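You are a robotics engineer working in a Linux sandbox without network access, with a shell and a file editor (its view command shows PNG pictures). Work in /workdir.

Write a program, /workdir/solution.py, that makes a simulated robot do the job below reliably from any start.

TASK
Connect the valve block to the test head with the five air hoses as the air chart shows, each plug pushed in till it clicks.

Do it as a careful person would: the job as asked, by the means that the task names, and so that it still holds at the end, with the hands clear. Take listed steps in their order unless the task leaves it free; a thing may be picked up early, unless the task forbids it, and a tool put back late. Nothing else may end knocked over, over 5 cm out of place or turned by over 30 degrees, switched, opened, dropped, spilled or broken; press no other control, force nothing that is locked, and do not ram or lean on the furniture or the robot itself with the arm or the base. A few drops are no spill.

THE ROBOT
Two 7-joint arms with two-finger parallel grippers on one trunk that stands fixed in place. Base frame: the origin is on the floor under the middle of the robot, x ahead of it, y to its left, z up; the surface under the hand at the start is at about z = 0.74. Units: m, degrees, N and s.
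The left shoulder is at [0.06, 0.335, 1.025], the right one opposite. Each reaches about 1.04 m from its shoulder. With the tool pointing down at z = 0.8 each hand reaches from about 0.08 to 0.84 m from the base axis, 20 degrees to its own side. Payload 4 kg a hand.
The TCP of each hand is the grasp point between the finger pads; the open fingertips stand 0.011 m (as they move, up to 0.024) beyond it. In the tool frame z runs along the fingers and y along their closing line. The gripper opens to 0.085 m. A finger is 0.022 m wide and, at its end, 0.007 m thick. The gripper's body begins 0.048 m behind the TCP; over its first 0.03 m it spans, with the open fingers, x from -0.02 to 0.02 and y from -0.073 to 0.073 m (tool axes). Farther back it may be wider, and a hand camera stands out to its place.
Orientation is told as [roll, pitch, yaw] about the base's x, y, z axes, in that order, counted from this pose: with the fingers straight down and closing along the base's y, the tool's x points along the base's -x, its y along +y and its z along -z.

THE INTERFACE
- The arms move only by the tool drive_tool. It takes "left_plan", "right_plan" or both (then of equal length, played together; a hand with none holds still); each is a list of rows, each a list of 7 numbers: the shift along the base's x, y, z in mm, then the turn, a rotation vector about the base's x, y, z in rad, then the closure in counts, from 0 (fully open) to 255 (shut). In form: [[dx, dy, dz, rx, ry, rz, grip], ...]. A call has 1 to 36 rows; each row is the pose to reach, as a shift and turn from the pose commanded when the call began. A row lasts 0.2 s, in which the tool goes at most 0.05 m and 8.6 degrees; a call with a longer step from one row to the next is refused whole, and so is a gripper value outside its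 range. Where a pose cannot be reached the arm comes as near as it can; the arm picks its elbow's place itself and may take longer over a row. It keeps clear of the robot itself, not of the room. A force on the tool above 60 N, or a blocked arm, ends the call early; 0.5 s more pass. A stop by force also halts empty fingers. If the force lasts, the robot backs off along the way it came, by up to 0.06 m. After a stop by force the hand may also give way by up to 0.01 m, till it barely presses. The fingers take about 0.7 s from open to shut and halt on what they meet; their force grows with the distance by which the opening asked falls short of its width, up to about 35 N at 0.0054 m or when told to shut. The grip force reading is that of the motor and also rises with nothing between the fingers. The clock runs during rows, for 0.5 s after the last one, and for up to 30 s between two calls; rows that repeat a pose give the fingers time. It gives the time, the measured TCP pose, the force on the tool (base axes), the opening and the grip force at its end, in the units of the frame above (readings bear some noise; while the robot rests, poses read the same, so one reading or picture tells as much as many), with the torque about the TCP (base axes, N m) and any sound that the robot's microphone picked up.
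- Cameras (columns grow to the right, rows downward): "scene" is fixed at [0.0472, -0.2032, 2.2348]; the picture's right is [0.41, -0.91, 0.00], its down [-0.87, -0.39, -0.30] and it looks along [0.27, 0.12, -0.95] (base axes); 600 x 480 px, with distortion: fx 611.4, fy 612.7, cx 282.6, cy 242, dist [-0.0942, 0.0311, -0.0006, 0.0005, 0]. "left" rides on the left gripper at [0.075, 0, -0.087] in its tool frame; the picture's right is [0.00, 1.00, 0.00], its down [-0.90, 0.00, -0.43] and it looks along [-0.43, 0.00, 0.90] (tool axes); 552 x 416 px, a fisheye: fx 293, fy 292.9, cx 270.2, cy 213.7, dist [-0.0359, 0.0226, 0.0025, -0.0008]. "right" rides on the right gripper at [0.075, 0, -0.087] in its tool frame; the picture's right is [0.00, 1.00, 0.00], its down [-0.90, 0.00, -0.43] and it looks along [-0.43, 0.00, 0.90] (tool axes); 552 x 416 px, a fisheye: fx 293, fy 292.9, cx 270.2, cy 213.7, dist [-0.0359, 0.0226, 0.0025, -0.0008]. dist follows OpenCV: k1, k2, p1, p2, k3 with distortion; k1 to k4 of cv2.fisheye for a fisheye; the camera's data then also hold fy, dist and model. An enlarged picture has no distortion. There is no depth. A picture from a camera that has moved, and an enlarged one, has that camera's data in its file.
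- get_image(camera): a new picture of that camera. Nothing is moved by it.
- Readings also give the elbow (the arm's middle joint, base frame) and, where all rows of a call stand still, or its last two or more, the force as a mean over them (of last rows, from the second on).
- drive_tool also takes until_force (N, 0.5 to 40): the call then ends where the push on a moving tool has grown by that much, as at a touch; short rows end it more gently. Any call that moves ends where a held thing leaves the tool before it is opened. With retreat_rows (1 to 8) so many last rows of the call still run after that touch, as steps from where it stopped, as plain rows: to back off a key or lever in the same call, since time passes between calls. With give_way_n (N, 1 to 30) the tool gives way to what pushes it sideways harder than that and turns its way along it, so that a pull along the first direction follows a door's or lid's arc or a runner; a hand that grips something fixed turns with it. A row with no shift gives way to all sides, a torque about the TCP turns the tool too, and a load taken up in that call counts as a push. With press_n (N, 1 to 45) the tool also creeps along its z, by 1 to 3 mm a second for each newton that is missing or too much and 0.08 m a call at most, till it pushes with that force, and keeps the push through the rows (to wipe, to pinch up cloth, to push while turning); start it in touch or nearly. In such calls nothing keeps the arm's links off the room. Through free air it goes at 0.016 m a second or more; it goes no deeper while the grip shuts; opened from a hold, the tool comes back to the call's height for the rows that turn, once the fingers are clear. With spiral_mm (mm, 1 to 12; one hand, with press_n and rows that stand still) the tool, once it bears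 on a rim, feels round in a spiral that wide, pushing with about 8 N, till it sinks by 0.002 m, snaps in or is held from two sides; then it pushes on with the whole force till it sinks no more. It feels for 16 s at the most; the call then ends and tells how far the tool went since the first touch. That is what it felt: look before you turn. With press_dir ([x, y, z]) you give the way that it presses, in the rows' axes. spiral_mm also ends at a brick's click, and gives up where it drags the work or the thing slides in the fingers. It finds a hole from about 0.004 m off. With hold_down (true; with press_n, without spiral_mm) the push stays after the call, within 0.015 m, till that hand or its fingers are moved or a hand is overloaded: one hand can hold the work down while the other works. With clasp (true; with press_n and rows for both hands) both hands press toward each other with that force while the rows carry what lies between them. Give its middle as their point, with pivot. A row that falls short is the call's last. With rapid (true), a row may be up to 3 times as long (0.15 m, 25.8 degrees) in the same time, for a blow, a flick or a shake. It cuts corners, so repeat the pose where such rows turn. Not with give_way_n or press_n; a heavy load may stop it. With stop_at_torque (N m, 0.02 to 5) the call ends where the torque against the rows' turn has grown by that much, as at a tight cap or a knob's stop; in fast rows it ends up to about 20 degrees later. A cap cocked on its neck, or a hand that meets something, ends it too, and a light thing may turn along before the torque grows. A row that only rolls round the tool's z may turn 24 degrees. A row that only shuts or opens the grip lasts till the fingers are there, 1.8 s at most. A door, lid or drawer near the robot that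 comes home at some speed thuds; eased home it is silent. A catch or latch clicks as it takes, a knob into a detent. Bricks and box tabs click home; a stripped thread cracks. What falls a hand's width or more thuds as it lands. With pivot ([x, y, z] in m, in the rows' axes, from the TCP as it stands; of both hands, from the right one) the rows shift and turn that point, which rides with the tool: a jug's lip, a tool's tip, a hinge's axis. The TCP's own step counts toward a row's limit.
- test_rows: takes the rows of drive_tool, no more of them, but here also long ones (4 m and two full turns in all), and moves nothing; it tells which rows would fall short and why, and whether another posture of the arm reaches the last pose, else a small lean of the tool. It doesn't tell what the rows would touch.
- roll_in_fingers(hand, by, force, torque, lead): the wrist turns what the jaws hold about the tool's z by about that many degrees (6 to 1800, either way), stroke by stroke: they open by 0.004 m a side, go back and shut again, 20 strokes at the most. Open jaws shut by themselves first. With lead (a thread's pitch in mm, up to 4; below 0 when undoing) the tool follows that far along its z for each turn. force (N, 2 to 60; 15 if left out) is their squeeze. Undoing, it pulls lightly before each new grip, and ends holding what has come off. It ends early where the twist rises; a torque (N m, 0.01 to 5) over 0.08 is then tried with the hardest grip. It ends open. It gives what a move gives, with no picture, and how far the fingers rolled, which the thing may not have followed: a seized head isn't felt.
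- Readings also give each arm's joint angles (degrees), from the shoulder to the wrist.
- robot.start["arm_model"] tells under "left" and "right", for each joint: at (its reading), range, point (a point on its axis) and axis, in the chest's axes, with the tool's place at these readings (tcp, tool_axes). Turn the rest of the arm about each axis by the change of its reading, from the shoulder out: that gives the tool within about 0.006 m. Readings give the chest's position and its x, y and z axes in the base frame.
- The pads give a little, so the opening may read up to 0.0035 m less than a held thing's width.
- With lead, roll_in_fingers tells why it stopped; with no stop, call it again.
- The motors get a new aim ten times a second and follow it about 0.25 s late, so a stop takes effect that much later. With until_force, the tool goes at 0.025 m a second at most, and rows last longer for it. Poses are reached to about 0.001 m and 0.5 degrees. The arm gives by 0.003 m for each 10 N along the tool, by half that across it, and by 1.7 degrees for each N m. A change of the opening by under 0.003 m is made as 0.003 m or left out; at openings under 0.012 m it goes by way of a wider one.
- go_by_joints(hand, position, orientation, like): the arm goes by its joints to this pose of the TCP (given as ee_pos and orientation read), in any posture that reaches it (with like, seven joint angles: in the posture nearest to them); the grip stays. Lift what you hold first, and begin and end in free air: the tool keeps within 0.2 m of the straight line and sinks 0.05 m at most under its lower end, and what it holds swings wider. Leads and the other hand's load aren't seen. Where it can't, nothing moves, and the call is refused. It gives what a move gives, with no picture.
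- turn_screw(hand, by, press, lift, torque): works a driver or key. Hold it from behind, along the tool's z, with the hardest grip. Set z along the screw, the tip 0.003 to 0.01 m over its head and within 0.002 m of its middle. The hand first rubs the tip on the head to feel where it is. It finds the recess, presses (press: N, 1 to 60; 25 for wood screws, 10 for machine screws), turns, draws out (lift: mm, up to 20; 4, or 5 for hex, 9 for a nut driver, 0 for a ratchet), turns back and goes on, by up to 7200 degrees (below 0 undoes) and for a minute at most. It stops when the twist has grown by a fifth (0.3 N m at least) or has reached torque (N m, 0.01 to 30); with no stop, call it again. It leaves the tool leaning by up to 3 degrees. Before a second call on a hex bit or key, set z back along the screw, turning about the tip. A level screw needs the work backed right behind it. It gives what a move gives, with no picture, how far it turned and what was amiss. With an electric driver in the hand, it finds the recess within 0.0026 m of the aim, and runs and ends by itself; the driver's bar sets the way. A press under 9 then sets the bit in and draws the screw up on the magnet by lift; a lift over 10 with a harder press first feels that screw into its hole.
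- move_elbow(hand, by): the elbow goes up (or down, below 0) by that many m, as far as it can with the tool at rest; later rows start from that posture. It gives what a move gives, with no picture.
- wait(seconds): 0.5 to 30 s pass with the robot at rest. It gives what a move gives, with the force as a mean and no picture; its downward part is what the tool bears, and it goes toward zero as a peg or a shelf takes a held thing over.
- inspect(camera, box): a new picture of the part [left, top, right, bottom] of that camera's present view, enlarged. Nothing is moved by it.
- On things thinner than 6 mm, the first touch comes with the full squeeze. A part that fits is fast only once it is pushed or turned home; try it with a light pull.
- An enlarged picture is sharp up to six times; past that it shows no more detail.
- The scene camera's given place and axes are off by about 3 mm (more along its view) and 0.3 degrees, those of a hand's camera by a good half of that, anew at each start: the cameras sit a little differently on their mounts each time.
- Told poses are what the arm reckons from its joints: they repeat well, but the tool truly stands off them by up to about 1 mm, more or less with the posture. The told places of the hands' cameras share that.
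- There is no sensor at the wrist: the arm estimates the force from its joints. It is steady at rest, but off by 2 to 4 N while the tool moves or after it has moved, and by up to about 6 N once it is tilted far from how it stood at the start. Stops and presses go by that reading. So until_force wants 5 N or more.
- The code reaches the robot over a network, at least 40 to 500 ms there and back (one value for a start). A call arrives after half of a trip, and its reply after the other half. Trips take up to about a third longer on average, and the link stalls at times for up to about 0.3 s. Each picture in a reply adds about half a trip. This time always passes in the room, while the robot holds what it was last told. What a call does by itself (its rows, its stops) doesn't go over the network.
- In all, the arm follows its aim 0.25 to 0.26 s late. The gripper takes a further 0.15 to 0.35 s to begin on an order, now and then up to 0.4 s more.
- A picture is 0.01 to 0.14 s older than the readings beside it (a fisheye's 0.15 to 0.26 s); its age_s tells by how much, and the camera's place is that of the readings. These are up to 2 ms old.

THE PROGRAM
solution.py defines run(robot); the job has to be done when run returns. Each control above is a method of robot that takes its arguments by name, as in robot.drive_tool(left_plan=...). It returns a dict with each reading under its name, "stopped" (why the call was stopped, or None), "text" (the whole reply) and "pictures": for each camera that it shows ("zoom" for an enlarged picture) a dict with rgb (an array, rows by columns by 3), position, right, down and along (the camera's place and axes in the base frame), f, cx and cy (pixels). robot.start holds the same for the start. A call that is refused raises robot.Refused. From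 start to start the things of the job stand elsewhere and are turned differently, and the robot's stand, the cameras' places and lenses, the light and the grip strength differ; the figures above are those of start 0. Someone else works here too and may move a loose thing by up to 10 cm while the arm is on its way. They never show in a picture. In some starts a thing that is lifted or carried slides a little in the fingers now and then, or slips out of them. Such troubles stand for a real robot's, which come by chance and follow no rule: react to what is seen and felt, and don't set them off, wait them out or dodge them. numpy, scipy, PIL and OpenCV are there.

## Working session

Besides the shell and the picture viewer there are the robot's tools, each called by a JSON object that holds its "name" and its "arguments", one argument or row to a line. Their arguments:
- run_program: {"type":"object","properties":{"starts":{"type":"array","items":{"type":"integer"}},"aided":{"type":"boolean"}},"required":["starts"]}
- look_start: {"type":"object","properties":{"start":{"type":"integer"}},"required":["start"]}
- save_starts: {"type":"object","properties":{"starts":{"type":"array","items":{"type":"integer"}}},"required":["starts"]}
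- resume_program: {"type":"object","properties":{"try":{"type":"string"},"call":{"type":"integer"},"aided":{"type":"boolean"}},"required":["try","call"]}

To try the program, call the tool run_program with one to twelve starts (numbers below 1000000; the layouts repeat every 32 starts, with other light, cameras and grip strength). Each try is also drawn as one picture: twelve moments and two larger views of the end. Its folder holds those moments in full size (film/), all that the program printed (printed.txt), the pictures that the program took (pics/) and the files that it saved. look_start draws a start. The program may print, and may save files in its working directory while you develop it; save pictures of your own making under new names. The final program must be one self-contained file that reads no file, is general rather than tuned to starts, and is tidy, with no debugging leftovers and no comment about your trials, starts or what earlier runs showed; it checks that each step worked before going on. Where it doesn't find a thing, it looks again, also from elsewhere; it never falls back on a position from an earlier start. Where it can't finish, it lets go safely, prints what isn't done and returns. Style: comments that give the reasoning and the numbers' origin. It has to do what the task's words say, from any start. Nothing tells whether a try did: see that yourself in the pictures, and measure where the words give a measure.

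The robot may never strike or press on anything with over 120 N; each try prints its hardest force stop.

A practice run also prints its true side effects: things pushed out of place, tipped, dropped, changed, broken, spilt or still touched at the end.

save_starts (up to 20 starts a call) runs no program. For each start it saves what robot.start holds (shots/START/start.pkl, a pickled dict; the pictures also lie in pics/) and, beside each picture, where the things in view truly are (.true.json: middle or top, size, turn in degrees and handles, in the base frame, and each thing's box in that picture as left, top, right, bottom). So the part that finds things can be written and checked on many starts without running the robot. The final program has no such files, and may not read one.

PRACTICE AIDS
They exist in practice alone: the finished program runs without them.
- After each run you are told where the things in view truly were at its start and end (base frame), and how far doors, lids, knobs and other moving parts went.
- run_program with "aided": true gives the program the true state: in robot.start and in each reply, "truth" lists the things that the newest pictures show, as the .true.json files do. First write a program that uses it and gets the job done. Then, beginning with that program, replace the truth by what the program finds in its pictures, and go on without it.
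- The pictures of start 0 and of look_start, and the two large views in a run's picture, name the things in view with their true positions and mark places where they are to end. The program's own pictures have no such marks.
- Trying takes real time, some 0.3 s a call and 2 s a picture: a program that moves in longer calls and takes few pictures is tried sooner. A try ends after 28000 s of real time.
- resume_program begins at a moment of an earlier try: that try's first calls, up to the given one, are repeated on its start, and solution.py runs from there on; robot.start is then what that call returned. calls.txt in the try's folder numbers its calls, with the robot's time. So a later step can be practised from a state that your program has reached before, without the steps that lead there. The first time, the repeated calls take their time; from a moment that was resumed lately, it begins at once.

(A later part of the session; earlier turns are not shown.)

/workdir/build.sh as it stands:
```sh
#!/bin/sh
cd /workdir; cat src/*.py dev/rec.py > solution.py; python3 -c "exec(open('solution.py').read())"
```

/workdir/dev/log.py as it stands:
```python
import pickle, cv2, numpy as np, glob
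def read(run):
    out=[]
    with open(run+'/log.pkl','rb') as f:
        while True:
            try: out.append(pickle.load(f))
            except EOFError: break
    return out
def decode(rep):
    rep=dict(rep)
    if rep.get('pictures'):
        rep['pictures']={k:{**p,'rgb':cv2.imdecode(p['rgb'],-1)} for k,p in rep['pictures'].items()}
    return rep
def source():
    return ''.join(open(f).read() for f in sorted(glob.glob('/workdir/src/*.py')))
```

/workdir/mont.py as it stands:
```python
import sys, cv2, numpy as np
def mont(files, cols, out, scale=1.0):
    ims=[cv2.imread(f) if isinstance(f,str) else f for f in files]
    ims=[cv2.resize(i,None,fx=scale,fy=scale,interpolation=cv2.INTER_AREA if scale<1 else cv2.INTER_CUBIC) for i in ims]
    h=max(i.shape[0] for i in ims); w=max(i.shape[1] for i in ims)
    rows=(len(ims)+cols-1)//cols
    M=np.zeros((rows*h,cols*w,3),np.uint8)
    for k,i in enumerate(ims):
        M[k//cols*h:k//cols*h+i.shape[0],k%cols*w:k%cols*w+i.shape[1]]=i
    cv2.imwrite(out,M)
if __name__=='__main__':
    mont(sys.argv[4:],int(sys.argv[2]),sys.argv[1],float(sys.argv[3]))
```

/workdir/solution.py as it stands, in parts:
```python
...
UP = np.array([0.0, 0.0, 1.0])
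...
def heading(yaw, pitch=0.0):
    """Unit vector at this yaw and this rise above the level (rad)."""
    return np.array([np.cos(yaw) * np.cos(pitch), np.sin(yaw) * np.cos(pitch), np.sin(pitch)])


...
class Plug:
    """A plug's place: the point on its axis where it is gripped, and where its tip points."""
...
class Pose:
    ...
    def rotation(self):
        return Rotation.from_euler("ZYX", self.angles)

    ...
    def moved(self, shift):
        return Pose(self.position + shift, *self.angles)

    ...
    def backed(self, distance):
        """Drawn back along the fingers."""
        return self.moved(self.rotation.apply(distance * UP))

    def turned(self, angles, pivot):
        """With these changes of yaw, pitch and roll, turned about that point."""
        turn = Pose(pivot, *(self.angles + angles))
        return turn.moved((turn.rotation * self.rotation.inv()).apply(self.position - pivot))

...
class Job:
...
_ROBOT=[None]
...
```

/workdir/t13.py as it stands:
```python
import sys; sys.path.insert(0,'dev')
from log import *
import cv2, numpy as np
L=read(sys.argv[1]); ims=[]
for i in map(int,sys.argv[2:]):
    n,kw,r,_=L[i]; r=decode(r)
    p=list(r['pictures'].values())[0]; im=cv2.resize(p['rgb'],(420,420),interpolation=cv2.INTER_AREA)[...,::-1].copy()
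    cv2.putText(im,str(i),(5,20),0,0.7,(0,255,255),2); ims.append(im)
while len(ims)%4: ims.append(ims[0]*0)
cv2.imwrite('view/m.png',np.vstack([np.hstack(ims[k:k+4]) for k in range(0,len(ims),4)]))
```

{"name": "run_program", "arguments": {
  "starts": [7,10,9,14],
  "aided": true
}}

```text
start 7: the program ran to its end; ended at 437 s after 206 calls; force stops 0; side effects: none; picture: runs/018_start7/film.png
truly, at the start (base frame, m): blue air hose middle [0.366, 0.025, 0.744]; blue hose plug middle [0.361, 0.31, 0.748], turned -179.0 degrees; blue hose plug middle [0.371, -0.26, 0.748], turned 1.0 degrees; red air hose middle [0.413, 0.044, 0.744]; red hose plug middle [0.405, 0.329, 0.748], turned -178.0 degrees; red hose plug middle [0.421, -0.241, 0.748], turned 2.0 degrees; green air hose middle [0.577, 0.126, 0.744]; green hose plug middle [0.551, 0.41, 0.748], turned -175.0 degrees; green hose plug middle [0.601, -0.158, 0.748], turned 5.0 degrees; yellow air hose middle [0.538, -0.07, 0.745]; yellow hose plug middle [0.614, 0.205, 0.748], turned 162.0 degrees; yellow hose plug middle [0.484, -0.349, 0.748], turned -5.0 degrees; white air hose middle [0.507, 0.066, 0.745]; white hose plug middle [0.476, 0.347, 0.748], turned -177.0 degrees; white hose plug middle [0.6, -0.199, 0.748], turned 32.0 degrees
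truly, at the end (base frame, m): blue air hose middle [0.478, 0.04, 0.77]; blue hose plug middle [0.62, 0.13, 0.792], turned 90.0 degrees; blue hose plug middle [0.62, -0.058, 0.792], turned 90.0 degrees; red air hose middle [0.489, 0.055, 0.769]; red hose plug middle [0.62, 0.202, 0.792], turned 90.0 degrees; red hose plug middle [0.62, -0.094, 0.792], turned 90.0 degrees; green air hose middle [0.482, -0.02, 0.764]; green hose plug middle [0.62, 0.058, 0.792], turned 90.0 degrees; green hose plug middle [0.62, -0.13, 0.792], turned 90.0 degrees; yellow air hose middle [0.495, 0.001, 0.769]; yellow hose plug middle [0.62, 0.166, 0.792], turned 90.0 degrees; yellow hose plug middle [0.62, -0.166, 0.792], turned 90.0 degrees; white air hose middle [0.49, -0.056, 0.772]; white hose plug middle [0.62, 0.094, 0.792], turned -90.0 degrees; white hose plug middle [0.62, -0.202, 0.792], turned -90.0 degrees; air chart middle [0.833, 0.234, 0.873], turned -88.0 degrees
Trying again: stopped in row 9 (left hand): the held thing left the tool; the commanded pose is now the measured one
All five hoses are connected as the chart shows.
cpu 34.6

start 10: the program ran to its end; ended at 590 s after 255 calls; force stops 0; side effects: none; picture: runs/018_start10/film.png
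truly, at the start (base frame, m): blue air hose middle [0.318, 0.041, 0.744]; blue hose plug middle [0.315, 0.326, 0.748], turned -180.0 degrees; blue hose plug middle [0.32, -0.244, 0.748], turned 0.0 degrees; red air hose middle [0.398, 0.107, 0.744]; red hose plug middle [0.426, 0.391, 0.748], turned 174.0 degrees; red hose plug middle [0.37, -0.177, 0.748], turned -6.0 degrees; green air hose middle [0.503, -0.102, 0.746]; green hose plug middle [0.563, 0.176, 0.748], turned 163.0 degrees; green hose plug middle [0.473, -0.384, 0.748], turned -4.0 degrees; yellow air hose middle [0.532, 0.109, 0.744]; yellow hose plug middle [0.525, 0.394, 0.748], turned -179.0 degrees; yellow hose plug middle [0.539, -0.176, 0.748], turned 1.0 degrees; white air hose middle [0.512, 0.038, 0.744]; white hose plug middle [0.51, 0.323, 0.748], turned 177.0 degrees; white hose plug middle [0.513, -0.246, 0.748], turned -1.0 degrees
truly, at the end (base frame, m): blue air hose middle [0.428, 0.039, 0.768]; blue hose plug middle [0.57, 0.13, 0.792], turned 90.0 degrees; blue hose plug middle [0.57, -0.058, 0.792], turned 90.0 degrees; red air hose middle [0.443, 0.046, 0.768]; red hose plug middle [0.57, 0.202, 0.792], turned 90.0 degrees; red hose plug middle [0.57, -0.094, 0.792], turned 90.0 degrees; green air hose middle [0.432, -0.042, 0.768]; green hose plug middle [0.57, 0.058, 0.792], turned 90.0 degrees; green hose plug middle [0.57, -0.13, 0.792], turned 89.0 degrees; yellow air hose middle [0.447, -0.001, 0.764]; yellow hose plug middle [0.57, 0.166, 0.792], turned 90.0 degrees; yellow hose plug middle [0.57, -0.166, 0.792], turned 90.0 degrees; white air hose middle [0.44, -0.042, 0.767]; white hose plug middle [0.57, 0.094, 0.792], turned 90.0 degrees; white hose plug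 middle [0.57, -0.202, 0.792], turned 90.0 degrees; air chart middle [0.818, 0.278, 0.873], turned -101.0 degrees
Trying again: stopped in row 7 (right hand): the force on the tool changed by as much as was asked; the commanded pose now lies on the row's line, as far along as the tool got
Trying again: stopped in row 2 (right hand): the held thing left the tool; the commanded pose is now the measured one
All five hoses are connected as the chart shows.
cpu 52.0

start 9: the program ran to its end; ended at 307 s after 162 calls; force stops 0; side effects: none; picture: runs/018_start9/film.png
truly, at the start (base frame, m): blue air hose middle [0.314, 0.077, 0.746]; blue hose plug middle [0.352, 0.355, 0.748], turned -175.0 degrees; blue hose plug middle [0.235, -0.195, 0.748], turned -14.0 degrees; red air hose middle [0.287, 0.019, 0.744]; red hose plug middle [0.283, 0.302, 0.748], turned 172.0 degrees; red hose plug middle [0.294, -0.264, 0.748], turned -6.0 degrees; green air hose middle [0.426, -0.066, 0.744]; green hose plug middle [0.456, 0.215, 0.748], turned -177.0 degrees; green hose plug middle [0.388, -0.346, 0.748], turned 1.0 degrees; yellow air hose middle [0.5, 0.013, 0.744]; yellow hose plug middle [0.518, 0.297, 0.748], turned 176.0 degrees; yellow hose plug middle [0.482, -0.271, 0.748], turned -4.0 degrees; white air hose middle [0.399, 0.01, 0.745]; white hose plug middle [0.385, 0.294, 0.748], turned 176.0 degrees; white hose plug middle [0.446, -0.27, 0.748], turned 12.0 degrees; air chart middle [0.78, 0.334, 0.873], turned -103.0 degrees
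truly, at the end (base frame, m): blue air hose middle [0.379, 0.037, 0.767]; blue hose plug middle [0.52, 0.13, 0.792], turned 90.0 degrees; blue hose plug middle [0.52, -0.058, 0.792], turned 90.0 degrees; red air hose middle [0.388, 0.055, 0.773]; red hose plug middle [0.52, 0.202, 0.792], turned 90.0 degrees; red hose plug middle [0.52, -0.094, 0.792], turned 90.0 degrees; green air hose middle [0.379, -0.033, 0.766]; green hose plug middle [0.52, 0.058, 0.792], turned 90.0 degrees; green hose plug middle [0.52, -0.13, 0.792], turned 90.0 degrees; yellow air hose middle [0.397, -0.001, 0.765]; yellow hose plug middle [0.52, 0.166, 0.792], turned 90.0 degrees; yellow hose plug middle [0.52, -0.166, 0.792], turned 90.0 degrees; white air hose middle [0.39, -0.054, 0.765]; white hose plug middle [0.52, 0.094, 0.792], turned 90.0 degrees; white hose plug middle [0.52, -0.202, 0.792], turned 90.0 degrees
All five hoses are connected as the chart shows.
cpu 14.9

start 14: the program ran to its end; ended at 363 s after 178 calls; force stops 0; side effects: none; picture: runs/018_start14/film.png
truly, at the start (base frame, m): blue air hose middle [0.435, 0.091, 0.746]; blue hose plug middle [0.477, 0.372, 0.748], turned 173.0 degrees; blue hose plug middle [0.353, -0.179, 0.748], turned -24.0 degrees; red air hose middle [0.389, 0.01, 0.744]; red hose plug middle [0.378, 0.293, 0.748], turned 176.0 degrees; red hose plug middle [0.418, -0.272, 0.748], turned 1.0 degrees; green air hose middle [0.535, 0.096, 0.744]; green hose plug middle [0.601, 0.374, 0.748], turned 167.0 degrees; green hose plug middle [0.469, -0.181, 0.748], turned -13.0 degrees; yellow air hose middle [0.606, -0.069, 0.744]; yellow hose plug middle [0.607, 0.216, 0.748], turned 179.0 degrees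; yellow hose plug middle [0.606, -0.354, 0.748], turned 0.0 degrees; white air hose middle [0.576, 0.007, 0.744]; white hose plug middle [0.601, 0.291, 0.748], turned 174.0 degrees; white hose plug middle [0.55, -0.277, 0.748], turned -5.0 degrees; air chart middle [0.85, 0.231, 0.873], turned -97.0 degrees
truly, at the end (base frame, m): blue air hose middle [0.478, 0.039, 0.766]; blue hose plug middle [0.62, 0.13, 0.791], turned 89.0 degrees; blue hose plug middle [0.62, -0.058, 0.792], turned 90.0 degrees; red air hose middle [0.489, 0.055, 0.773]; red hose plug middle [0.62, 0.202, 0.792], turned 90.0 degrees; red hose plug middle [0.62, -0.094, 0.792], turned 90.0 degrees; green air hose middle [0.48, -0.027, 0.766]; green hose plug middle [0.62, 0.058, 0.792], turned 90.0 degrees; green hose plug middle [0.62, -0.13, 0.792], turned 90.0 degrees; yellow air hose middle [0.496, 0.001, 0.767]; yellow hose plug middle [0.62, 0.166, 0.792], turned 90.0 degrees; yellow hose plug middle [0.62, -0.166, 0.792], turned 90.0 degrees; white air hose middle [0.491, -0.053, 0.764]; white hose plug middle [0.62, 0.094, 0.792], turned 90.0 degrees; white hose plug middle [0.62, -0.202, 0.792], turned 90.0 degrees; air chart middle [0.85, 0.231, 0.873], turned -97.0 degrees
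All five hoses are connected as the chart shows.
cpu 13.9
```

```bash
cd /workdir; for s in 7 10 9 14; do echo == $s; grep -v seat runs/018_start$s/notes.txt | cut -c1-170; done
```

```text
== 7
[17] round blue 4.17 shift white right g1.38 at [ 0.554 -0.127] yaw -64 by [-0.018 -0.009] turn -4 o17
[28] round blue 2.77 shift yellow left g0.88 at [0.561 0.032] yaw 71 by [-0.019  0.098] turn 20 o17
[39] round red 1.57 shift green left g0.50 at [0.555 0.353] yaw 94 by [0.028 0.137] turn -28 o17
[50] round green 0.411 shift yellow right g-0.01 at [0.54 0.02] yaw -92 by [-0.02   0.001] turn 4 o17
[60] hold green left [  0.    0.  -18.2] [ 10.4   0.2 -18.3] tilt 0 yaw 90.0
[62] press green left [13.1  0.6 -0.4] [-0.2  0.3 -0.2] 1 d from two [ 10.3   0.4 -18.5] tilt 0 yaw 90.0
[67] hold green right [  0.    0.  -17.1] [ 10.4   0.6 -16.6] tilt 3 yaw 90.0
[69] press green right [14.2 -0.  -1. ] [ 0.4  1.2 -0. ] 1 d from two [ 10.3   0.2 -16.1] tilt 2 yaw 90.0
[74] round blue 0.805 shift red right g0.75 at [ 0.42  -0.232] yaw 270 by [-0.   -0.08] turn 16 o24
[85] round white 0.00515 None
[95] hold white left [  0.    0.  -17.1] [  9.6   0.2 -17.4] tilt 2 yaw -90.0
[97] press white left [13.5  0.6 -0.9] [-0.3  0.9 -0.1] 1 d from two [  9.9   0.4 -17.1] tilt 1 yaw -90.0
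[102] hold white right [  0.    0.  -16.8] [ 11.4  -0.4 -15.4] tilt 1 yaw -90.0
[104] press white right [13.6  0.  -1.3] [-0.   1.  -0.4] 1 d from two [ 11.    0.  -15.4] tilt 1 yaw -90.0
[109] round yellow 0 None
[119] hold yellow left [  0.    0.  -17.1] [  8.8   0.5 -17.7] tilt 1 yaw 87.0
[121] press yellow left [14.1  0.6 -1. ] [-0.2  0.8 -0.3] 1 d from two [  9.2   0.4 -17.1] tilt 1 yaw 90.0
[126] hold yellow right [  0.    0.  -17.7] [ 11.6  -0.5 -16.8] tilt 0 yaw 91.0
[128] press yellow right [13.2  0.3 -0.6] [ 0.3  0.7 -0.5] 1 d from two [ 11.3  -0.1 -16.9] tilt 1 yaw 90.0
[133] round red 0 None
[143] hold red left [  0.    0.  -17.4] [ 10.    0.4 -17.7] tilt 0 yaw 90.0
[145] press red left [13.2  0.6 -0.4] [-0.3  0.8  0.2] 1 d from two [ 10.1   0.4 -18. ] tilt 1 yaw 90.0
[150] hold red right [  0.    0.  -17.3] [ 10.3   0.1 -16.6] tilt 0 yaw 90.0
[152] press red right [14.1  0.  -0.6] [ 0.4  0.6 -0.5] 1 d from two [ 10.4   0.2 -16.4] tilt 1 yaw 90.0
[157] round blue 0 None
[165] PRINT Trying again: stopped in row 9 (left hand): the held thing left the tool; the commanded pose is now the measured one
[173] round blue 0 None
[183] hold blue left [  0.    0.  -17.8] [  9.2   0.3 -18.2] tilt 0 yaw 90.0
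[185] press blue left [13.8  0.4 -0.1] [-0.3  0.9  0.3] 1 d from two [  9.6   0.6 -18.7] tilt -0 yaw 90.0
[190] hold blue right [  0.    0.  -17.4] [ 10.8   0.4 -16.4] tilt 0 yaw 90.0
[192] press blue right [13.5  0.2 -0.4] [ 0.4  0.9 -0.2] 1 d from two [ 11.   -0.  -16.8] tilt 1 yaw 90.0
[206] PRINT All five hoses are connected as the chart shows.
[206] PRINT cpu 34.6
== 10
[17] round blue 2.59 shift green right g0.75 at [ 0.489 -0.126] yaw -105 by [-0.112 -0.114] turn 32 o17
[28] round blue 2.87 shift yellow right g1.42 at [ 0.522 -0.072] yaw -83 by [-0.02  -0.002] turn 0 o17
[31] PRINT Trying again: stopped in row 7 (right hand): the force on the tool changed by as much as was asked; the commanded pose now lies on the row's line, as far along
[36] round blue 3.66 shift white right g1.57 at [ 0.513 -0.237] yaw 270 by [-0.01  -0.017] turn 4 o24
[47] round blue 2.08 shift yellow right g1.50 at [ 0.525 -0.12 ] yaw -84 by [-0.03  -0.026] turn 0 o17
[58] round blue 2.48 shift white right g1.51 at [ 0.496 -0.254] yaw 270 by [-0.02  -0.035] turn 8 o24
[69] round yellow 1.67 shift green left g1.34 at [ 0.436 -0.087] yaw 52 by [-0.032 -0.073] turn 16 o17
[80] round yellow 0.887 shift green right g0.79 at [ 0.411 -0.45 ] yaw -46 by [-0.004 -0.02 ] turn -4 o17
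[91] round green 0.087 None
[101] hold green left [  0.    0.  -17.9] [ 11.3  -0.3 -16.6] tilt 0 yaw 92.0
[103] press green left [13.1 -0.7 -0.4] [-0.3  0.7 -0.1] 1 d from two [ 11.8   0.3 -16.7] tilt 1 yaw 90.0
[108] hold green right [  0.    0.  -17.7] [ 10.7   0.5 -16.8] tilt 4 yaw 81.0
[110] press green right [ 8.6 -0.4 -1.6] [0.7 1.  0. ] 0 d from two [ 10.7   1.3 -17.5] tilt 4 yaw 86.0
[111] press green right [ 9.5 -0.  -2. ] [ 1.  -0.3 -0.3] 0  [ 10.8   1.  -17.6] tilt 5 yaw 82.0
[112] press green right [ 9.8 -0.2 -1.4] [ 1.  -3.1 -0.3] 0  [ 10.5   1.2 -17.1] tilt 3 yaw 81.0
[113] press green right [10.6 -0.2 -2.6] [ 0.7  2.  -0.2] 0  [  9.7   1.  -17. ] tilt 4 yaw 87.0
[114] press green right [14.5  0.2 -3.3] [ 0.7  5.1 -0.4] 1  [  9.6   0.6 -16.5] tilt 5 yaw 91.0
[121] round yellow 0.0291 None
[131] hold yellow left [  0.    0.  -17.6] [ 11.3   0.4 -16.1] tilt 0 yaw 90.0
[133] press yellow left [13.4 -0.7 -0.2] [-0.3  0.7  0.3] 1 d from two [ 11.4   0.3 -16.6] tilt 1 yaw 90.0
[138] hold yellow right [  0.    0.  -17.5] [ 10.6   0.7 -17.2] tilt 0 yaw 90.0
[140] press yellow right [14.  -0.3 -0.5] [0.1 0.7 0. ] 1 d from two [ 10.4   0.9 -17.3] tilt 1 yaw 90.0
[145] round red 0.0228 None
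[155] hold red left [  0.   0. -18.] [ 11.3   0.6 -16.5] tilt 0 yaw 90.0
[157] press red left [14.  -0.7 -0.2] [-0.4  0.5 -0.1] 1 d from two [ 10.7   0.3 -16.9] tilt 1 yaw 90.0
[162] hold red right [  0.    0.  -17.7] [ 10.    0.3 -17.4] tilt 3 yaw 90.0
[164] press red right [13.8 -0.3 -1.5] [ 0.2  1.3 -0.3] 1 d from two [ 10.4   1.  -17.8] tilt 3 yaw 90.0
[169] round white 0 None
[179] hold white left [  0.    0.  -17.8] [ 10.8   0.6 -16.1] tilt -1 yaw 90.0
[181] press white left [13.8 -0.7 -0.3] [-0.3  0.6  0.4] 1 d from two [ 11.1   0.3 -16.6] tilt -0 yaw 90.0
[186] hold white right [  0.    0.  -17.6] [ 13.4   0.3 -22.3] tilt 7 yaw 90.0
[188] press white right [5.3 0.  2.8] [-0.5  2.3 -0.5] 0 d from two [ 13.3   0.4 -23.2] tilt 7 yaw 89.0
[189] press white right [6.1 0.1 1.9] [-0.   1.3 -1.2] 0  [ 12.5   0.6 -22. ] tilt 8 yaw 90.0
[190] press white right [6.8 0.1 3. ] [-0.  -1.8 -0.8] 0  [ 11.5   0.5 -22.9] tilt 6 yaw 90.0
[191] press white right [ 7.7 -0.1  1.5] [-0.   3.7 -0.9] 0  [ 12.    0.7 -21.5] tilt 8 yaw 90.0
[192] press white right [9.2 0.1 0.7] [ 0.1  6.6 -0.9] 0  [ 11.6   0.5 -21.8] tilt 9 yaw 90.0
[193] press white right [9.8 0.5 1.6] [ 2.7  3.  -1.1] 0  [ 10.8   0.3 -21.4] tilt 7 yaw 92.0
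[194] press white right [10.4 -0.7  1.9] [-2.7  3.  -1.4] 0  [ 11.1   1.3 -21.6] tilt 7 yaw 88.0
[199] hold white right [  0.    0.  -17.6] [ 11.1   0.7 -22.6] tilt 2 yaw 90.0
[201] press white right [14.  -0.1  4. ] [-0.   2.6  0.4] 1 d from two [ 10.6   0.6 -22.6] tilt 3 yaw 90.0
[206] round blue 0 None
[214] PRINT Trying again: stopped in row 2 (right hand): the held thing left the tool; the commanded pose is now the measured one
[222] round blue 0 None
[232] hold blue left [  0.    0.  -17.7] [ 11.4  -0.2 -16.7] tilt 0 yaw 90.0
[234] press blue left [13.1 -0.6 -0.5] [-0.4  0.8  2.5] 1 d from two [ 11.7   0.3 -16.4] tilt 1 yaw 90.0
[239] hold blue right [  0.    0.  -17.6] [ 11.    0.9 -17.4] tilt 3 yaw 90.0
[241] press blue right [13.4 -0.2 -1.7] [0.4 2.  0. ] 1 d from two [ 10.7   0.9 -16.7] tilt 3 yaw 90.0
[255] PRINT All five hoses are connected as the chart shows.
[255] PRINT cpu 52
== 9
[0] unwind left [133.2, -40.0, 87.8, 92.5, 40.1, 89.4, 133.5]
[19] round yellow 0.0502 None
[29] hold yellow left [  0.   0. -17.] [ 10.3  -0.6 -16.3] tilt 0 yaw 90.0
[31] press yellow left [14.3 -0.5 -0.7] [-0.2  0.8  0.2] 1 d from two [  9.8  -0.4 -16.2] tilt 1 yaw 90.0
[36] hold yellow right [  0.    0.  -17.6] [  9.4   0.  -18.1] tilt 0 yaw 90.0
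[38] press yellow right [14.5 -0.1 -0.5] [ 0.3  0.5 -0.3] 1 d from two [  9.2   0.3 -17.7] tilt 1 yaw 90.0
[43] round white 0.758 shift green right g0.73 at [ 0.387 -0.339] yaw 262 by [0.018 0.009] turn 4 o24
[54] round white 0.0156 None
[64] hold white left [  0.    0.  -17.1] [ 10.3   0.4 -16.3] tilt 0 yaw 90.0
[66] press white left [13.7 -0.6 -0.6] [-0.2  0.5  0.1] 1 d from two [ 10.2  -0.3 -16.2] tilt 0 yaw 90.0
[71] hold white right [  0.    0.  -17.4] [  9.1   0.1 -17.7] tilt -2 yaw 90.0
[73] press white right [14.8 -0.1 -0.1] [ 0.2  0.6 -0.1] 1 d from two [  8.9   0.3 -16.9] tilt -1 yaw 90.0
[78] round green 0 None
[88] hold green left [  0.    0.  -17.6] [ 10.   -0.3 -17. ] tilt 0 yaw 91.0
[90] press green left [13.2 -0.7 -0.3] [-0.4  0.4  0.4] 1 d from two [ 10.7  -0.3 -16.9] tilt 0 yaw 90.0
[95] hold green right [  0.    0.  -17.5] [  8.7   0.6 -18. ] tilt -1 yaw 90.0
[97] press green right [14.3 -0.1 -0. ] [ 0.2  0.6 -0.1] 1 d from two [  9.2   0.3 -18.1] tilt -0 yaw 90.0
[102] round blue 0 None
[112] hold blue left [  0.    0.  -17.9] [ 10.7   0.3 -16.4] tilt 0 yaw 91.0
[114] press blue left [13.9 -0.4 -0.5] [-0.4  0.6  0.2] 1 d from two [ 10.2  -0.6 -17.1] tilt 1 yaw 90.0
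[119] hold blue right [  0.    0.  -17.1] [ 10.3   0.3 -17.7] tilt 0 yaw 90.0
[121] press blue right [13.1 -0.  -0.6] [-0.   0.6  0. ] 1 d from two [ 10.2   0.2 -17.1] tilt 1 yaw 90.0
[124] unwind right [-127.4, -7.1, -136.4, 101.8, -4.9, 73.0, 172.2]
[129] round red 0 None
[139] hold red left [  0.    0.  -18.3] [ 11.2  -0.  -17.5] tilt 0 yaw 90.0
[141] press red left [13.  -0.6 -0.2] [0.  0.6 0.2] 1 d from two [ 11.2  -0.3 -17.8] tilt 1 yaw 90.0
[146] hold red right [  0.    0.  -18.4] [  9.1   0.5 -18.3] tilt 0 yaw 90.0
[148] press red right [14.6 -0.1 -0.4] [0.3 0.7 0. ] 1 d from two [  8.8   0.4 -18.7] tilt 1 yaw 90.0
[162] PRINT All five hoses are connected as the chart shows.
[162] PRINT cpu 14.9
== 14
[17] round green 1.23 shift yellow right g0.04 at [ 0.604 -0.343] yaw 270 by [-0.016 -0.058] turn 0 o24
[27] hold green left [  0.    0.  -17.6] [ 10.6  -0.2 -19.2] tilt -0 yaw 90.0
[29] press green left [13.1 -0.  -0. ] [-0.1  0.7  0.3] 1 d from two [ 10.5   0.2 -19.2] tilt -0 yaw 90.0
[34] hold green right [  0.    0.  -17.5] [ 11.   -0.4 -16.7] tilt 4 yaw 90.0
[36] press green right [ 8.3 -0.1 -1.9] [-0.2  1.2  0. ] 0 d from two [ 10.9  -0.4 -16.8] tilt 4 yaw 90.0
[37] press green right [ 9.3 -0.2 -2.2] [ 0.1  0.2 -0.4] 0  [ 10.9  -0.2 -16.1] tilt 4 yaw 90.0
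[38] press green right [ 9.8  0.  -0.7] [ 0.1 -2.8 -0.5] 0  [ 10.4  -0.4 -17.3] tilt 2 yaw 90.0
[39] press green right [13.7 -0.  -1.8] [ 0.2  2.3 -0.5] 1  [ 10.4  -0.3 -16.3] tilt 2 yaw 90.0
[46] round white 1.2 shift yellow left g0.19 at [0.605 0.006] yaw 91 by [-0.049 -0.035] turn 12 o17
[56] hold white left [  0.    0.  -17.6] [ 10.7   0.2 -18.1] tilt 0 yaw 91.0
[58] press white left [13.1  0.  -0.4] [-0.2  0.7 -0. ] 1 d from two [ 10.6   0.1 -18.8] tilt 1 yaw 90.0
[63] hold white right [  0.    0.  -17.3] [ 10.8   0.4 -16.6] tilt 0 yaw 90.0
[65] press white right [13.7 -0.1 -0.2] [-0.1  0.6 -0.4] 1 d from two [ 10.7  -0.4 -17. ] tilt 1 yaw 90.0
[70] round blue 1.2 shift yellow right g0.91 at [ 0.604 -0.345] yaw 270 by [-0.021  0.077] turn 0 o24
[81] round blue 1.39 shift yellow left g1.38 at [0.635 0.282] yaw 262 by [-0.015  0.014] turn 0 o24
[94] round yellow 0 None
[104] hold yellow left [  0.    0.  -16.9] [ 10.1  -0.4 -18.1] tilt 2 yaw 90.0
[106] press yellow left [13.6  0.2 -1.2] [ 0.   1.  -0.1] 1 d from two [ 10.4   0.  -17.4] tilt 2 yaw 90.0
[111] hold yellow right [  0.    0.  -18.1] [ 10.2  -0.3 -17.2] tilt 1 yaw 90.0
[113] press yellow right [13.9 -0.3 -0.6] [ 0.1  0.6 -0. ] 1 d from two [ 10.4  -0.  -17.4] tilt 1 yaw 90.0
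[118] round blue 0 None
[128] hold blue left [  0.    0.  -17.1] [ 12.5   0.3 -20.2] tilt 5 yaw 90.0
[130] press blue left [ 7.7  0.2 -0. ] [0.  3.3 0.2] 0 d from two [ 12.3   0.  -20.6] tilt 5 yaw 90.0
[131] press blue left [11.9  0.   0.1] [-0.5  2.   0.6] 1  [ 12.1  -0.  -20.3] tilt 5 yaw 90.0
[138] hold blue right [  0.    0.  -16.9] [  9.8   0.4 -16.5] tilt 0 yaw 90.0
[140] press blue right [14.2 -0.3 -0.4] [-0.   0.7 -0.1] 1 d from two [  9.7  -0.1 -16.5] tilt 1 yaw 90.0
[145] round red 0 None
[155] hold red left [  0.    0.  -17.2] [  9.9  -0.1 -18.5] tilt -0 yaw 90.0
[157] press red left [14.   0.4 -0.1] [0.  1.  0.3] 1 d from two [ 10.2  -0.2 -18.8] tilt -0 yaw 90.0
[162] hold red right [  0.    0.  -17.6] [ 10.3   0.3 -17.5] tilt 1 yaw 90.0
[164] press red right [13.9 -0.2 -0.2] [ 0.3  0.5 -0. ] 1 d from two [ 10.2  -0.1 -17.3] tilt 1 yaw 90.0
[178] PRINT All five hoses are connected as the chart shows.
[178] PRINT cpu 13.9
```

```bash
cd /workdir; python3 mont.py view/a.png 4 0.6 runs/018_start10/map_*.png
```

```text
(no output)
```

View /workdir/view/a.png

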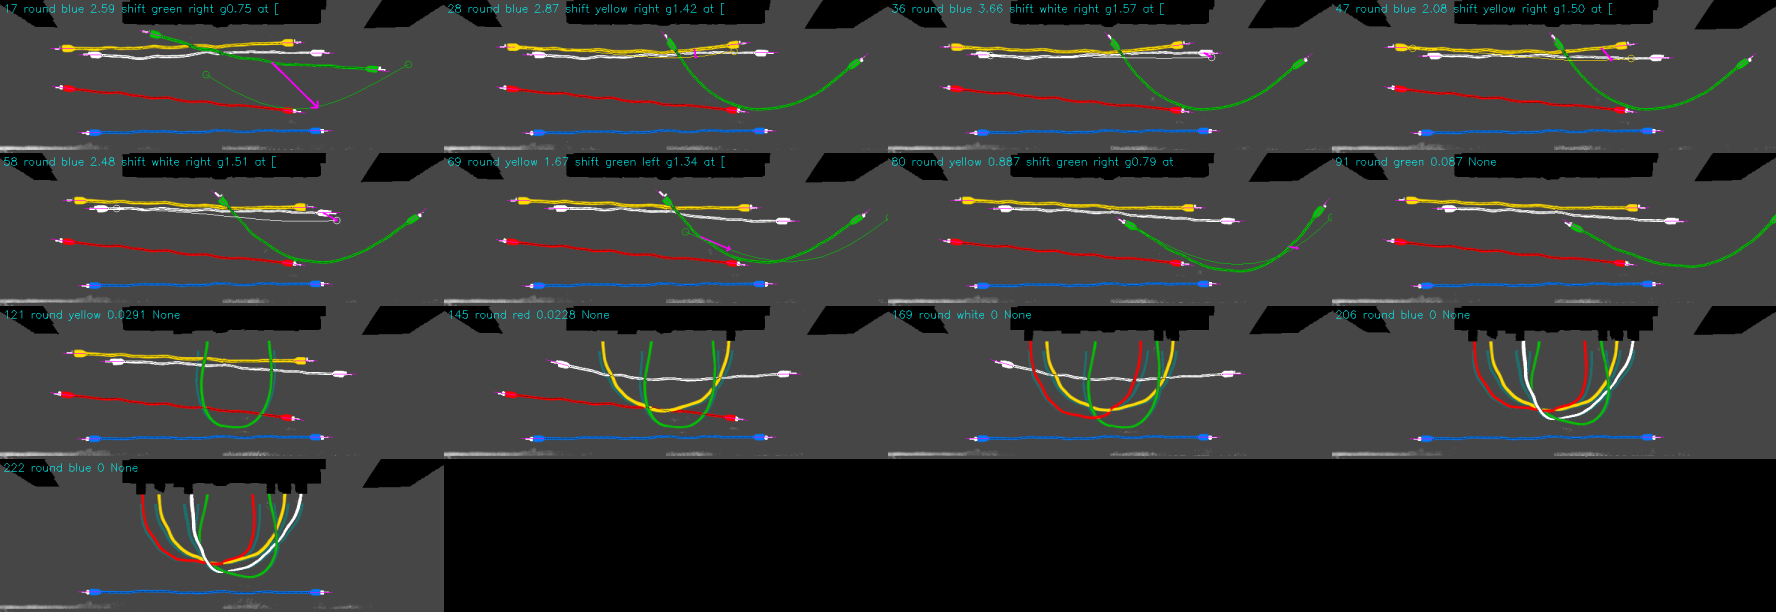

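```bash
cd /workdir; python3 t13.py runs/018_start10 101 108 131 162 179 186 199 239
```

```text
(no output)
```

View /workdir/view/m.png

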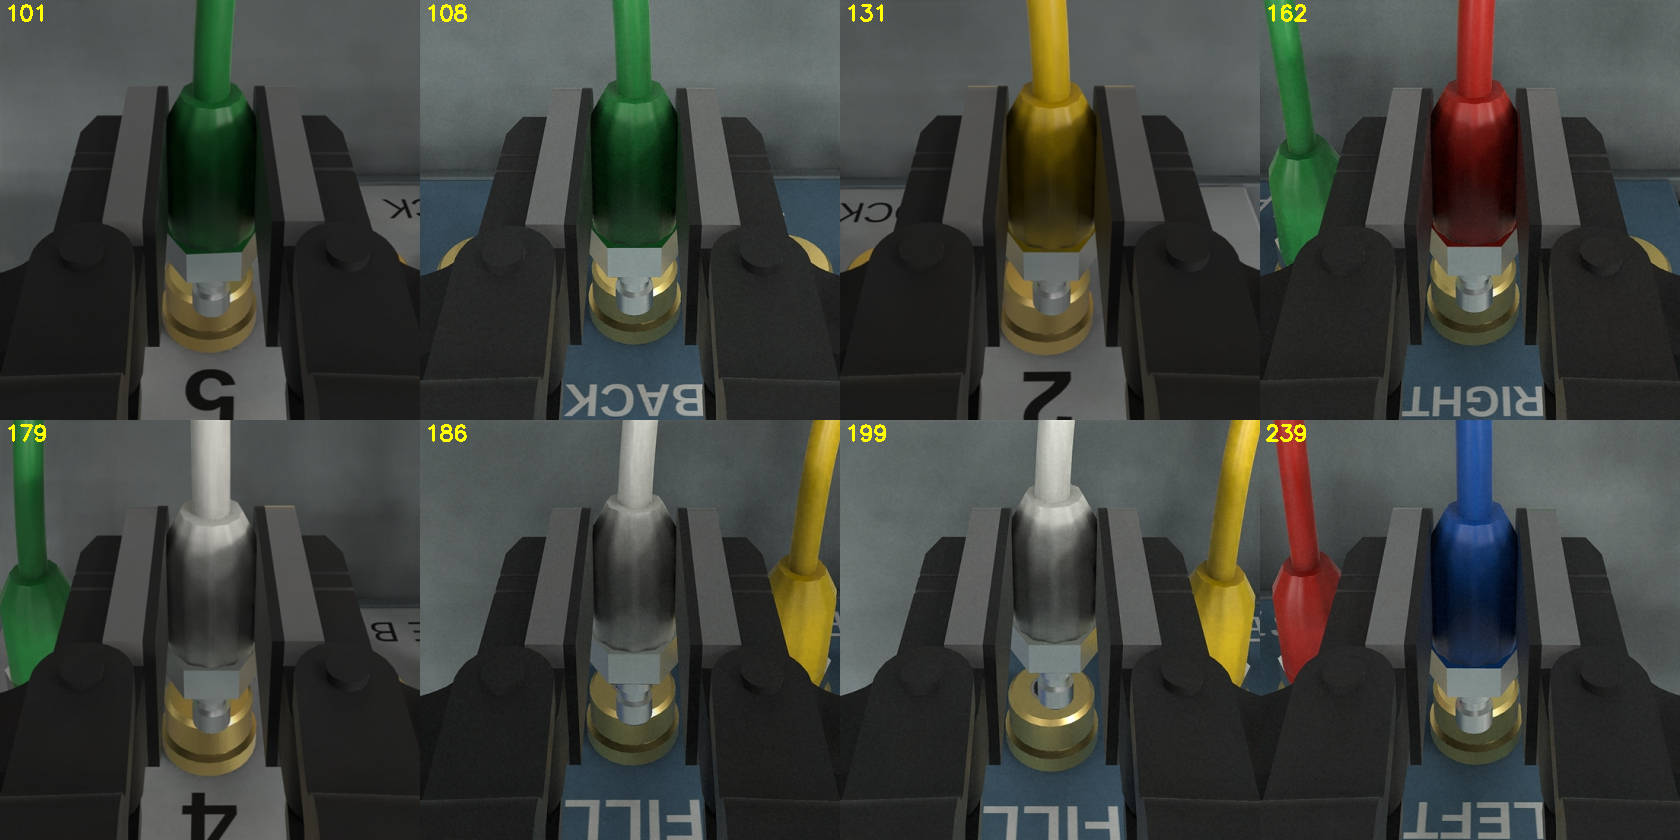

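```bash
cd /workdir; cat > dev/exp_hold.py <<'EOF'

_rng=np.random.default_rng()
_take=Job.take; _connect=Job.connect
def connect(self,colour,plugs):
    self.skew=True
    try: _connect(self,colour,plugs)
    finally: self.skew=False
def take(self,poses,opening):
    if getattr(self,'skew',False):
        new={}
        for h,p in poses.items():
            pitch=np.radians(_rng.uniform(-10,12)); centre=p.backed(-0.0175).position
            q=p.turned(np.array([0,pitch,0]),centre)
            new[h]=q.moved(0.011*abs(pitch)*UP+_rng.uniform(0,0.003)*UP+_rng.uniform(-0.005,0.002)*heading(p.angles[0]))
        poses=new
    return _take(self,poses,opening)
_mh=Job.measure_hold
def measure_hold(self,colour,hand,hold):
    out=_mh(self,colour,hand,hold)
    if not USE_TRUTH: return out
    pose=self.arms.pose(hand)
    P=[t for t in _ROBOT[0].last.get('truth',[]) if t['name']==colour+' hose plug']
    t=min(P,key=lambda t:np.linalg.norm(np.array(t['centre'])-pose.position))
    pitch=np.radians(t.get('tilt',90)-90)+pose.angles[1]
    c=pose.rotation.inv().apply(np.array(t['centre'])-pose.position); c[1]=0
    return Plug(c-0.0105*heading(0,pitch),0,np.clip(pitch,-0.3,0.2))
Job.connect=connect; Job.take=take; Job.measure_hold=measure_hold
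USE_TRUTH=True
EOF
./build.sh; cat dev/exp_hold.py >> solution.py
```

```text
(no output)
```

{"name": "run_program", "arguments": {
  "starts": [6,15,17,18],
  "aided": true
}}

```text
start 6: the program ran to its end; ended at 374 s after 182 calls; force stops 0; side effects: none; picture: runs/019_start6/film.png
truly, at the start (base frame, m): blue air hose middle [0.343, 0.045, 0.744]; blue hose plug middle [0.375, 0.328, 0.748], turned 173.0 degrees; blue hose plug middle [0.31, -0.238, 0.748], turned -6.0 degrees; red air hose middle [0.494, -0.134, 0.748]; red hose plug middle [0.555, 0.144, 0.748], turned 170.0 degrees; red hose plug middle [0.416, -0.408, 0.748], turned -17.0 degrees; green air hose middle [0.467, -0.17, 0.745]; green hose plug middle [0.416, 0.105, 0.748], turned 176.0 degrees; green hose plug middle [0.557, -0.438, 0.748], turned 15.0 degrees; yellow air hose middle [0.497, 0.039, 0.744]; yellow hose plug middle [0.452, 0.321, 0.748], turned -170.0 degrees; yellow hose plug middle [0.544, -0.242, 0.748], turned 7.0 degrees; white air hose middle [0.489, -0.074, 0.745]; white hose plug middle [0.483, 0.21, 0.748], turned 175.0 degrees; white hose plug middle [0.488, -0.358, 0.748], turned -6.0 degrees
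truly, at the end (base frame, m): blue air hose middle [0.428, -0.012, 0.768]; blue hose plug middle [0.57, 0.08, 0.792], turned 90.0 degrees; blue hose plug middle [0.57, -0.108, 0.792], turned 90.0 degrees; red air hose middle [0.448, -0.018, 0.767]; red hose plug middle [0.57, 0.152, 0.792], turned 90.0 degrees; red hose plug middle [0.57, -0.144, 0.792], turned 90.0 degrees; green air hose middle [0.431, -0.075, 0.765]; green hose plug middle [0.57, 0.008, 0.792], turned 90.0 degrees; green hose plug middle [0.57, -0.18, 0.792], turned 90.0 degrees; yellow air hose middle [0.449, -0.055, 0.765]; yellow hose plug middle [0.57, 0.116, 0.792], turned 90.0 degrees; yellow hose plug middle [0.57, -0.216, 0.792], turned 90.0 degrees; white air hose middle [0.441, -0.087, 0.77]; white hose plug middle [0.57, 0.044, 0.792], turned 90.0 degrees; white hose plug middle [0.57, -0.252, 0.792], turned 90.0 degrees; air chart middle [0.827, 0.226, 0.873], turned -93.0 degrees
All five hoses are connected as the chart shows.
cpu 30.3

start 15: the program ran to its end; ended at 359 s after 182 calls; force stops 0; side effects: none; picture: runs/019_start15/film.png
truly, at the start (base frame, m): blue air hose middle [0.327, 0.012, 0.746]; blue hose plug middle [0.361, 0.294, 0.748], turned 173.0 degrees; blue hose plug middle [0.264, -0.264, 0.748], turned -22.0 degrees; red air hose middle [0.305, -0.068, 0.744]; red hose plug middle [0.31, 0.216, 0.748], turned 176.0 degrees; red hose plug middle [0.313, -0.352, 0.748], turned -3.0 degrees; green air hose middle [0.472, 0.067, 0.744]; green hose plug middle [0.447, 0.35, 0.748], turned -177.0 degrees; green hose plug middle [0.476, -0.217, 0.748], turned -7.0 degrees; yellow air hose middle [0.456, -0.076, 0.746]; yellow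 hose plug middle [0.525, 0.2, 0.748], turned 168.0 degrees; yellow hose plug middle [0.388, -0.353, 0.748], turned -11.0 degrees; white air hose middle [0.499, -0.056, 0.745]; white hose plug middle [0.442, 0.222, 0.748], turned 17.0 degrees; white hose plug middle [0.548, -0.336, 0.749], turned -167.0 degrees; air chart middle [0.688, 0.335, 0.873], turned -72.0 degrees
truly, at the end (base frame, m): blue air hose middle [0.38, -0.034, 0.766]; blue hose plug middle [0.52, 0.08, 0.792], turned 90.0 degrees; blue hose plug middle [0.52, -0.108, 0.792], turned 90.0 degrees; red air hose middle [0.403, -0.029, 0.773]; red hose plug middle [0.52, 0.152, 0.792], turned 91.0 degrees; red hose plug middle [0.52, -0.144, 0.792], turned 90.0 degrees; green air hose middle [0.426, -0.066, 0.765]; green hose plug middle [0.52, 0.009, 0.792], turned 88.0 degrees; green hose plug middle [0.52, -0.18, 0.792], turned 90.0 degrees; yellow air hose middle [0.397, -0.06, 0.766]; yellow hose plug middle [0.52, 0.116, 0.792], turned 90.0 degrees; yellow hose plug middle [0.52, -0.216, 0.792], turned 90.0 degrees; white air hose middle [0.405, -0.089, 0.768]; white hose plug middle [0.52, 0.044, 0.792], turned -90.0 degrees; white hose plug middle [0.52, -0.252, 0.792], turned -90.0 degrees; air chart middle [0.688, 0.335, 0.873], turned -72.0 degrees
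All five hoses are connected as the chart shows.
cpu 23.9

start 17: the program ran to its end; ended at 410 s after 206 calls; force stops 0; side effects: none; picture: runs/019_start17/film.png
truly, at the start (base frame, m): blue air hose middle [0.417, -0.196, 0.749]; blue hose plug middle [0.627, -0.034, 0.748], turned 110.0 degrees; blue hose plug middle [0.342, -0.445, 0.748], turned 8.0 degrees; red air hose middle [0.269, -0.042, 0.744]; red hose plug middle [0.29, 0.243, 0.748], turned 174.0 degrees; red hose plug middle [0.254, -0.326, 0.748], turned -4.0 degrees; green air hose middle [0.33, 0.033, 0.744]; green hose plug middle [0.315, 0.318, 0.748], turned -178.0 degrees; green hose plug middle [0.364, -0.249, 0.748], turned 12.0 degrees; yellow air hose middle [0.418, 0.036, 0.744]; yellow hose plug middle [0.367, 0.317, 0.748], turned -170.0 degrees; yellow hose plug middle [0.468, -0.244, 0.748], turned 10.0 degrees; white air hose middle [0.483, -0.103, 0.744]; white hose plug middle [0.471, 0.181, 0.748], turned -178.0 degrees; white hose plug middle [0.494, -0.388, 0.748], turned 2.0 degrees
truly, at the end (base frame, m): blue air hose middle [0.383, -0.041, 0.766]; blue hose plug middle [0.52, 0.08, 0.792], turned 90.0 degrees; blue hose plug middle [0.52, -0.108, 0.792], turned 91.0 degrees; red air hose middle [0.397, -0.024, 0.769]; red hose plug middle [0.52, 0.152, 0.792], turned 91.0 degrees; red hose plug middle [0.52, -0.144, 0.792], turned 90.0 degrees; green air hose middle [0.379, -0.081, 0.769]; green hose plug middle [0.52, 0.008, 0.792], turned 90.0 degrees; green hose plug middle [0.52, -0.18, 0.792], turned 90.0 degrees; yellow air hose middle [0.399, -0.052, 0.765]; yellow hose plug middle [0.52, 0.116, 0.792], turned 90.0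 degrees; yellow hose plug middle [0.52, -0.216, 0.792], turned 90.0 degrees; white air hose middle [0.395, -0.083, 0.766]; white hose plug middle [0.52, 0.044, 0.792], turned 90.0 degrees; white hose plug middle [0.52, -0.252, 0.792], turned 90.0 degrees
All five hoses are connected as the chart shows.
cpu 48.7

start 18: the program ran to its end; ended at 446 s after 206 calls; force stops 0; side effects: none; picture: runs/019_start18/film.png
truly, at the start (base frame, m): blue air hose middle [0.328, -0.066, 0.744]; blue hose plug middle [0.32, 0.219, 0.748], turned -179.0 degrees; blue hose plug middle [0.336, -0.351, 0.748], turned 2.0 degrees; red air hose middle [0.372, -0.24, 0.744]; red hose plug middle [0.336, 0.042, 0.748], turned -174.0 degrees; red hose plug middle [0.4, -0.524, 0.748], turned 5.0 degrees; green air hose middle [0.359, -0.165, 0.746]; green hose plug middle [0.346, 0.119, 0.748], turned -172.0 degrees; green hose plug middle [0.348, -0.449, 0.748], turned 1.0 degrees; yellow air hose middle [0.45, -0.253, 0.747]; yellow hose plug middle [0.354, 0.015, 0.752], turned -159.0 degrees; yellow hose plug middle [0.516, -0.529, 0.749], turned 12.0 degrees; white air hose middle [0.415, -0.11, 0.744]; white hose plug middle [0.4, 0.174, 0.748], turned -177.0 degrees; white hose plug middle [0.43, -0.395, 0.748], turned 3.0 degrees; air chart middle [0.758, 0.087, 0.873], turned -95.0 degrees
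truly, at the end (base frame, m): blue air hose middle [0.385, -0.142, 0.767]; blue hose plug middle [0.52, -0.02, 0.792], turned 90.0 degrees; blue hose plug middle [0.52, -0.208, 0.792], turned 90.0 degrees; red air hose middle [0.393, -0.117, 0.772]; red hose plug middle [0.52, 0.052, 0.792], turned 90.0 degrees; red hose plug middle [0.52, -0.244, 0.792], turned 90.0 degrees; green air hose middle [0.383, -0.188, 0.768]; green hose plug middle [0.52, -0.092, 0.792], turned 90.0 degrees; green hose plug middle [0.52, -0.28, 0.792], turned 90.0 degrees; yellow air hose middle [0.397, -0.151, 0.765]; yellow hose plug middle [0.52, 0.016, 0.792], turned 89.0 degrees; yellow hose plug middle [0.52, -0.316, 0.792], turned 90.0 degrees; white air hose middle [0.394, -0.181, 0.767]; white hose plug middle [0.52, -0.056, 0.792], turned 90.0 degrees; white hose plug middle [0.52, -0.352, 0.792], turned 89.0 degrees; air chart middle [0.758, 0.087, 0.873], turned -95.0 degrees
Trying again: stopped in row 6 (left hand): the force on the tool changed by as much as was asked; the commanded pose now lies on the row's line, as far along as the tool got
All five hoses are connected as the chart shows.
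cpu 38.4
```

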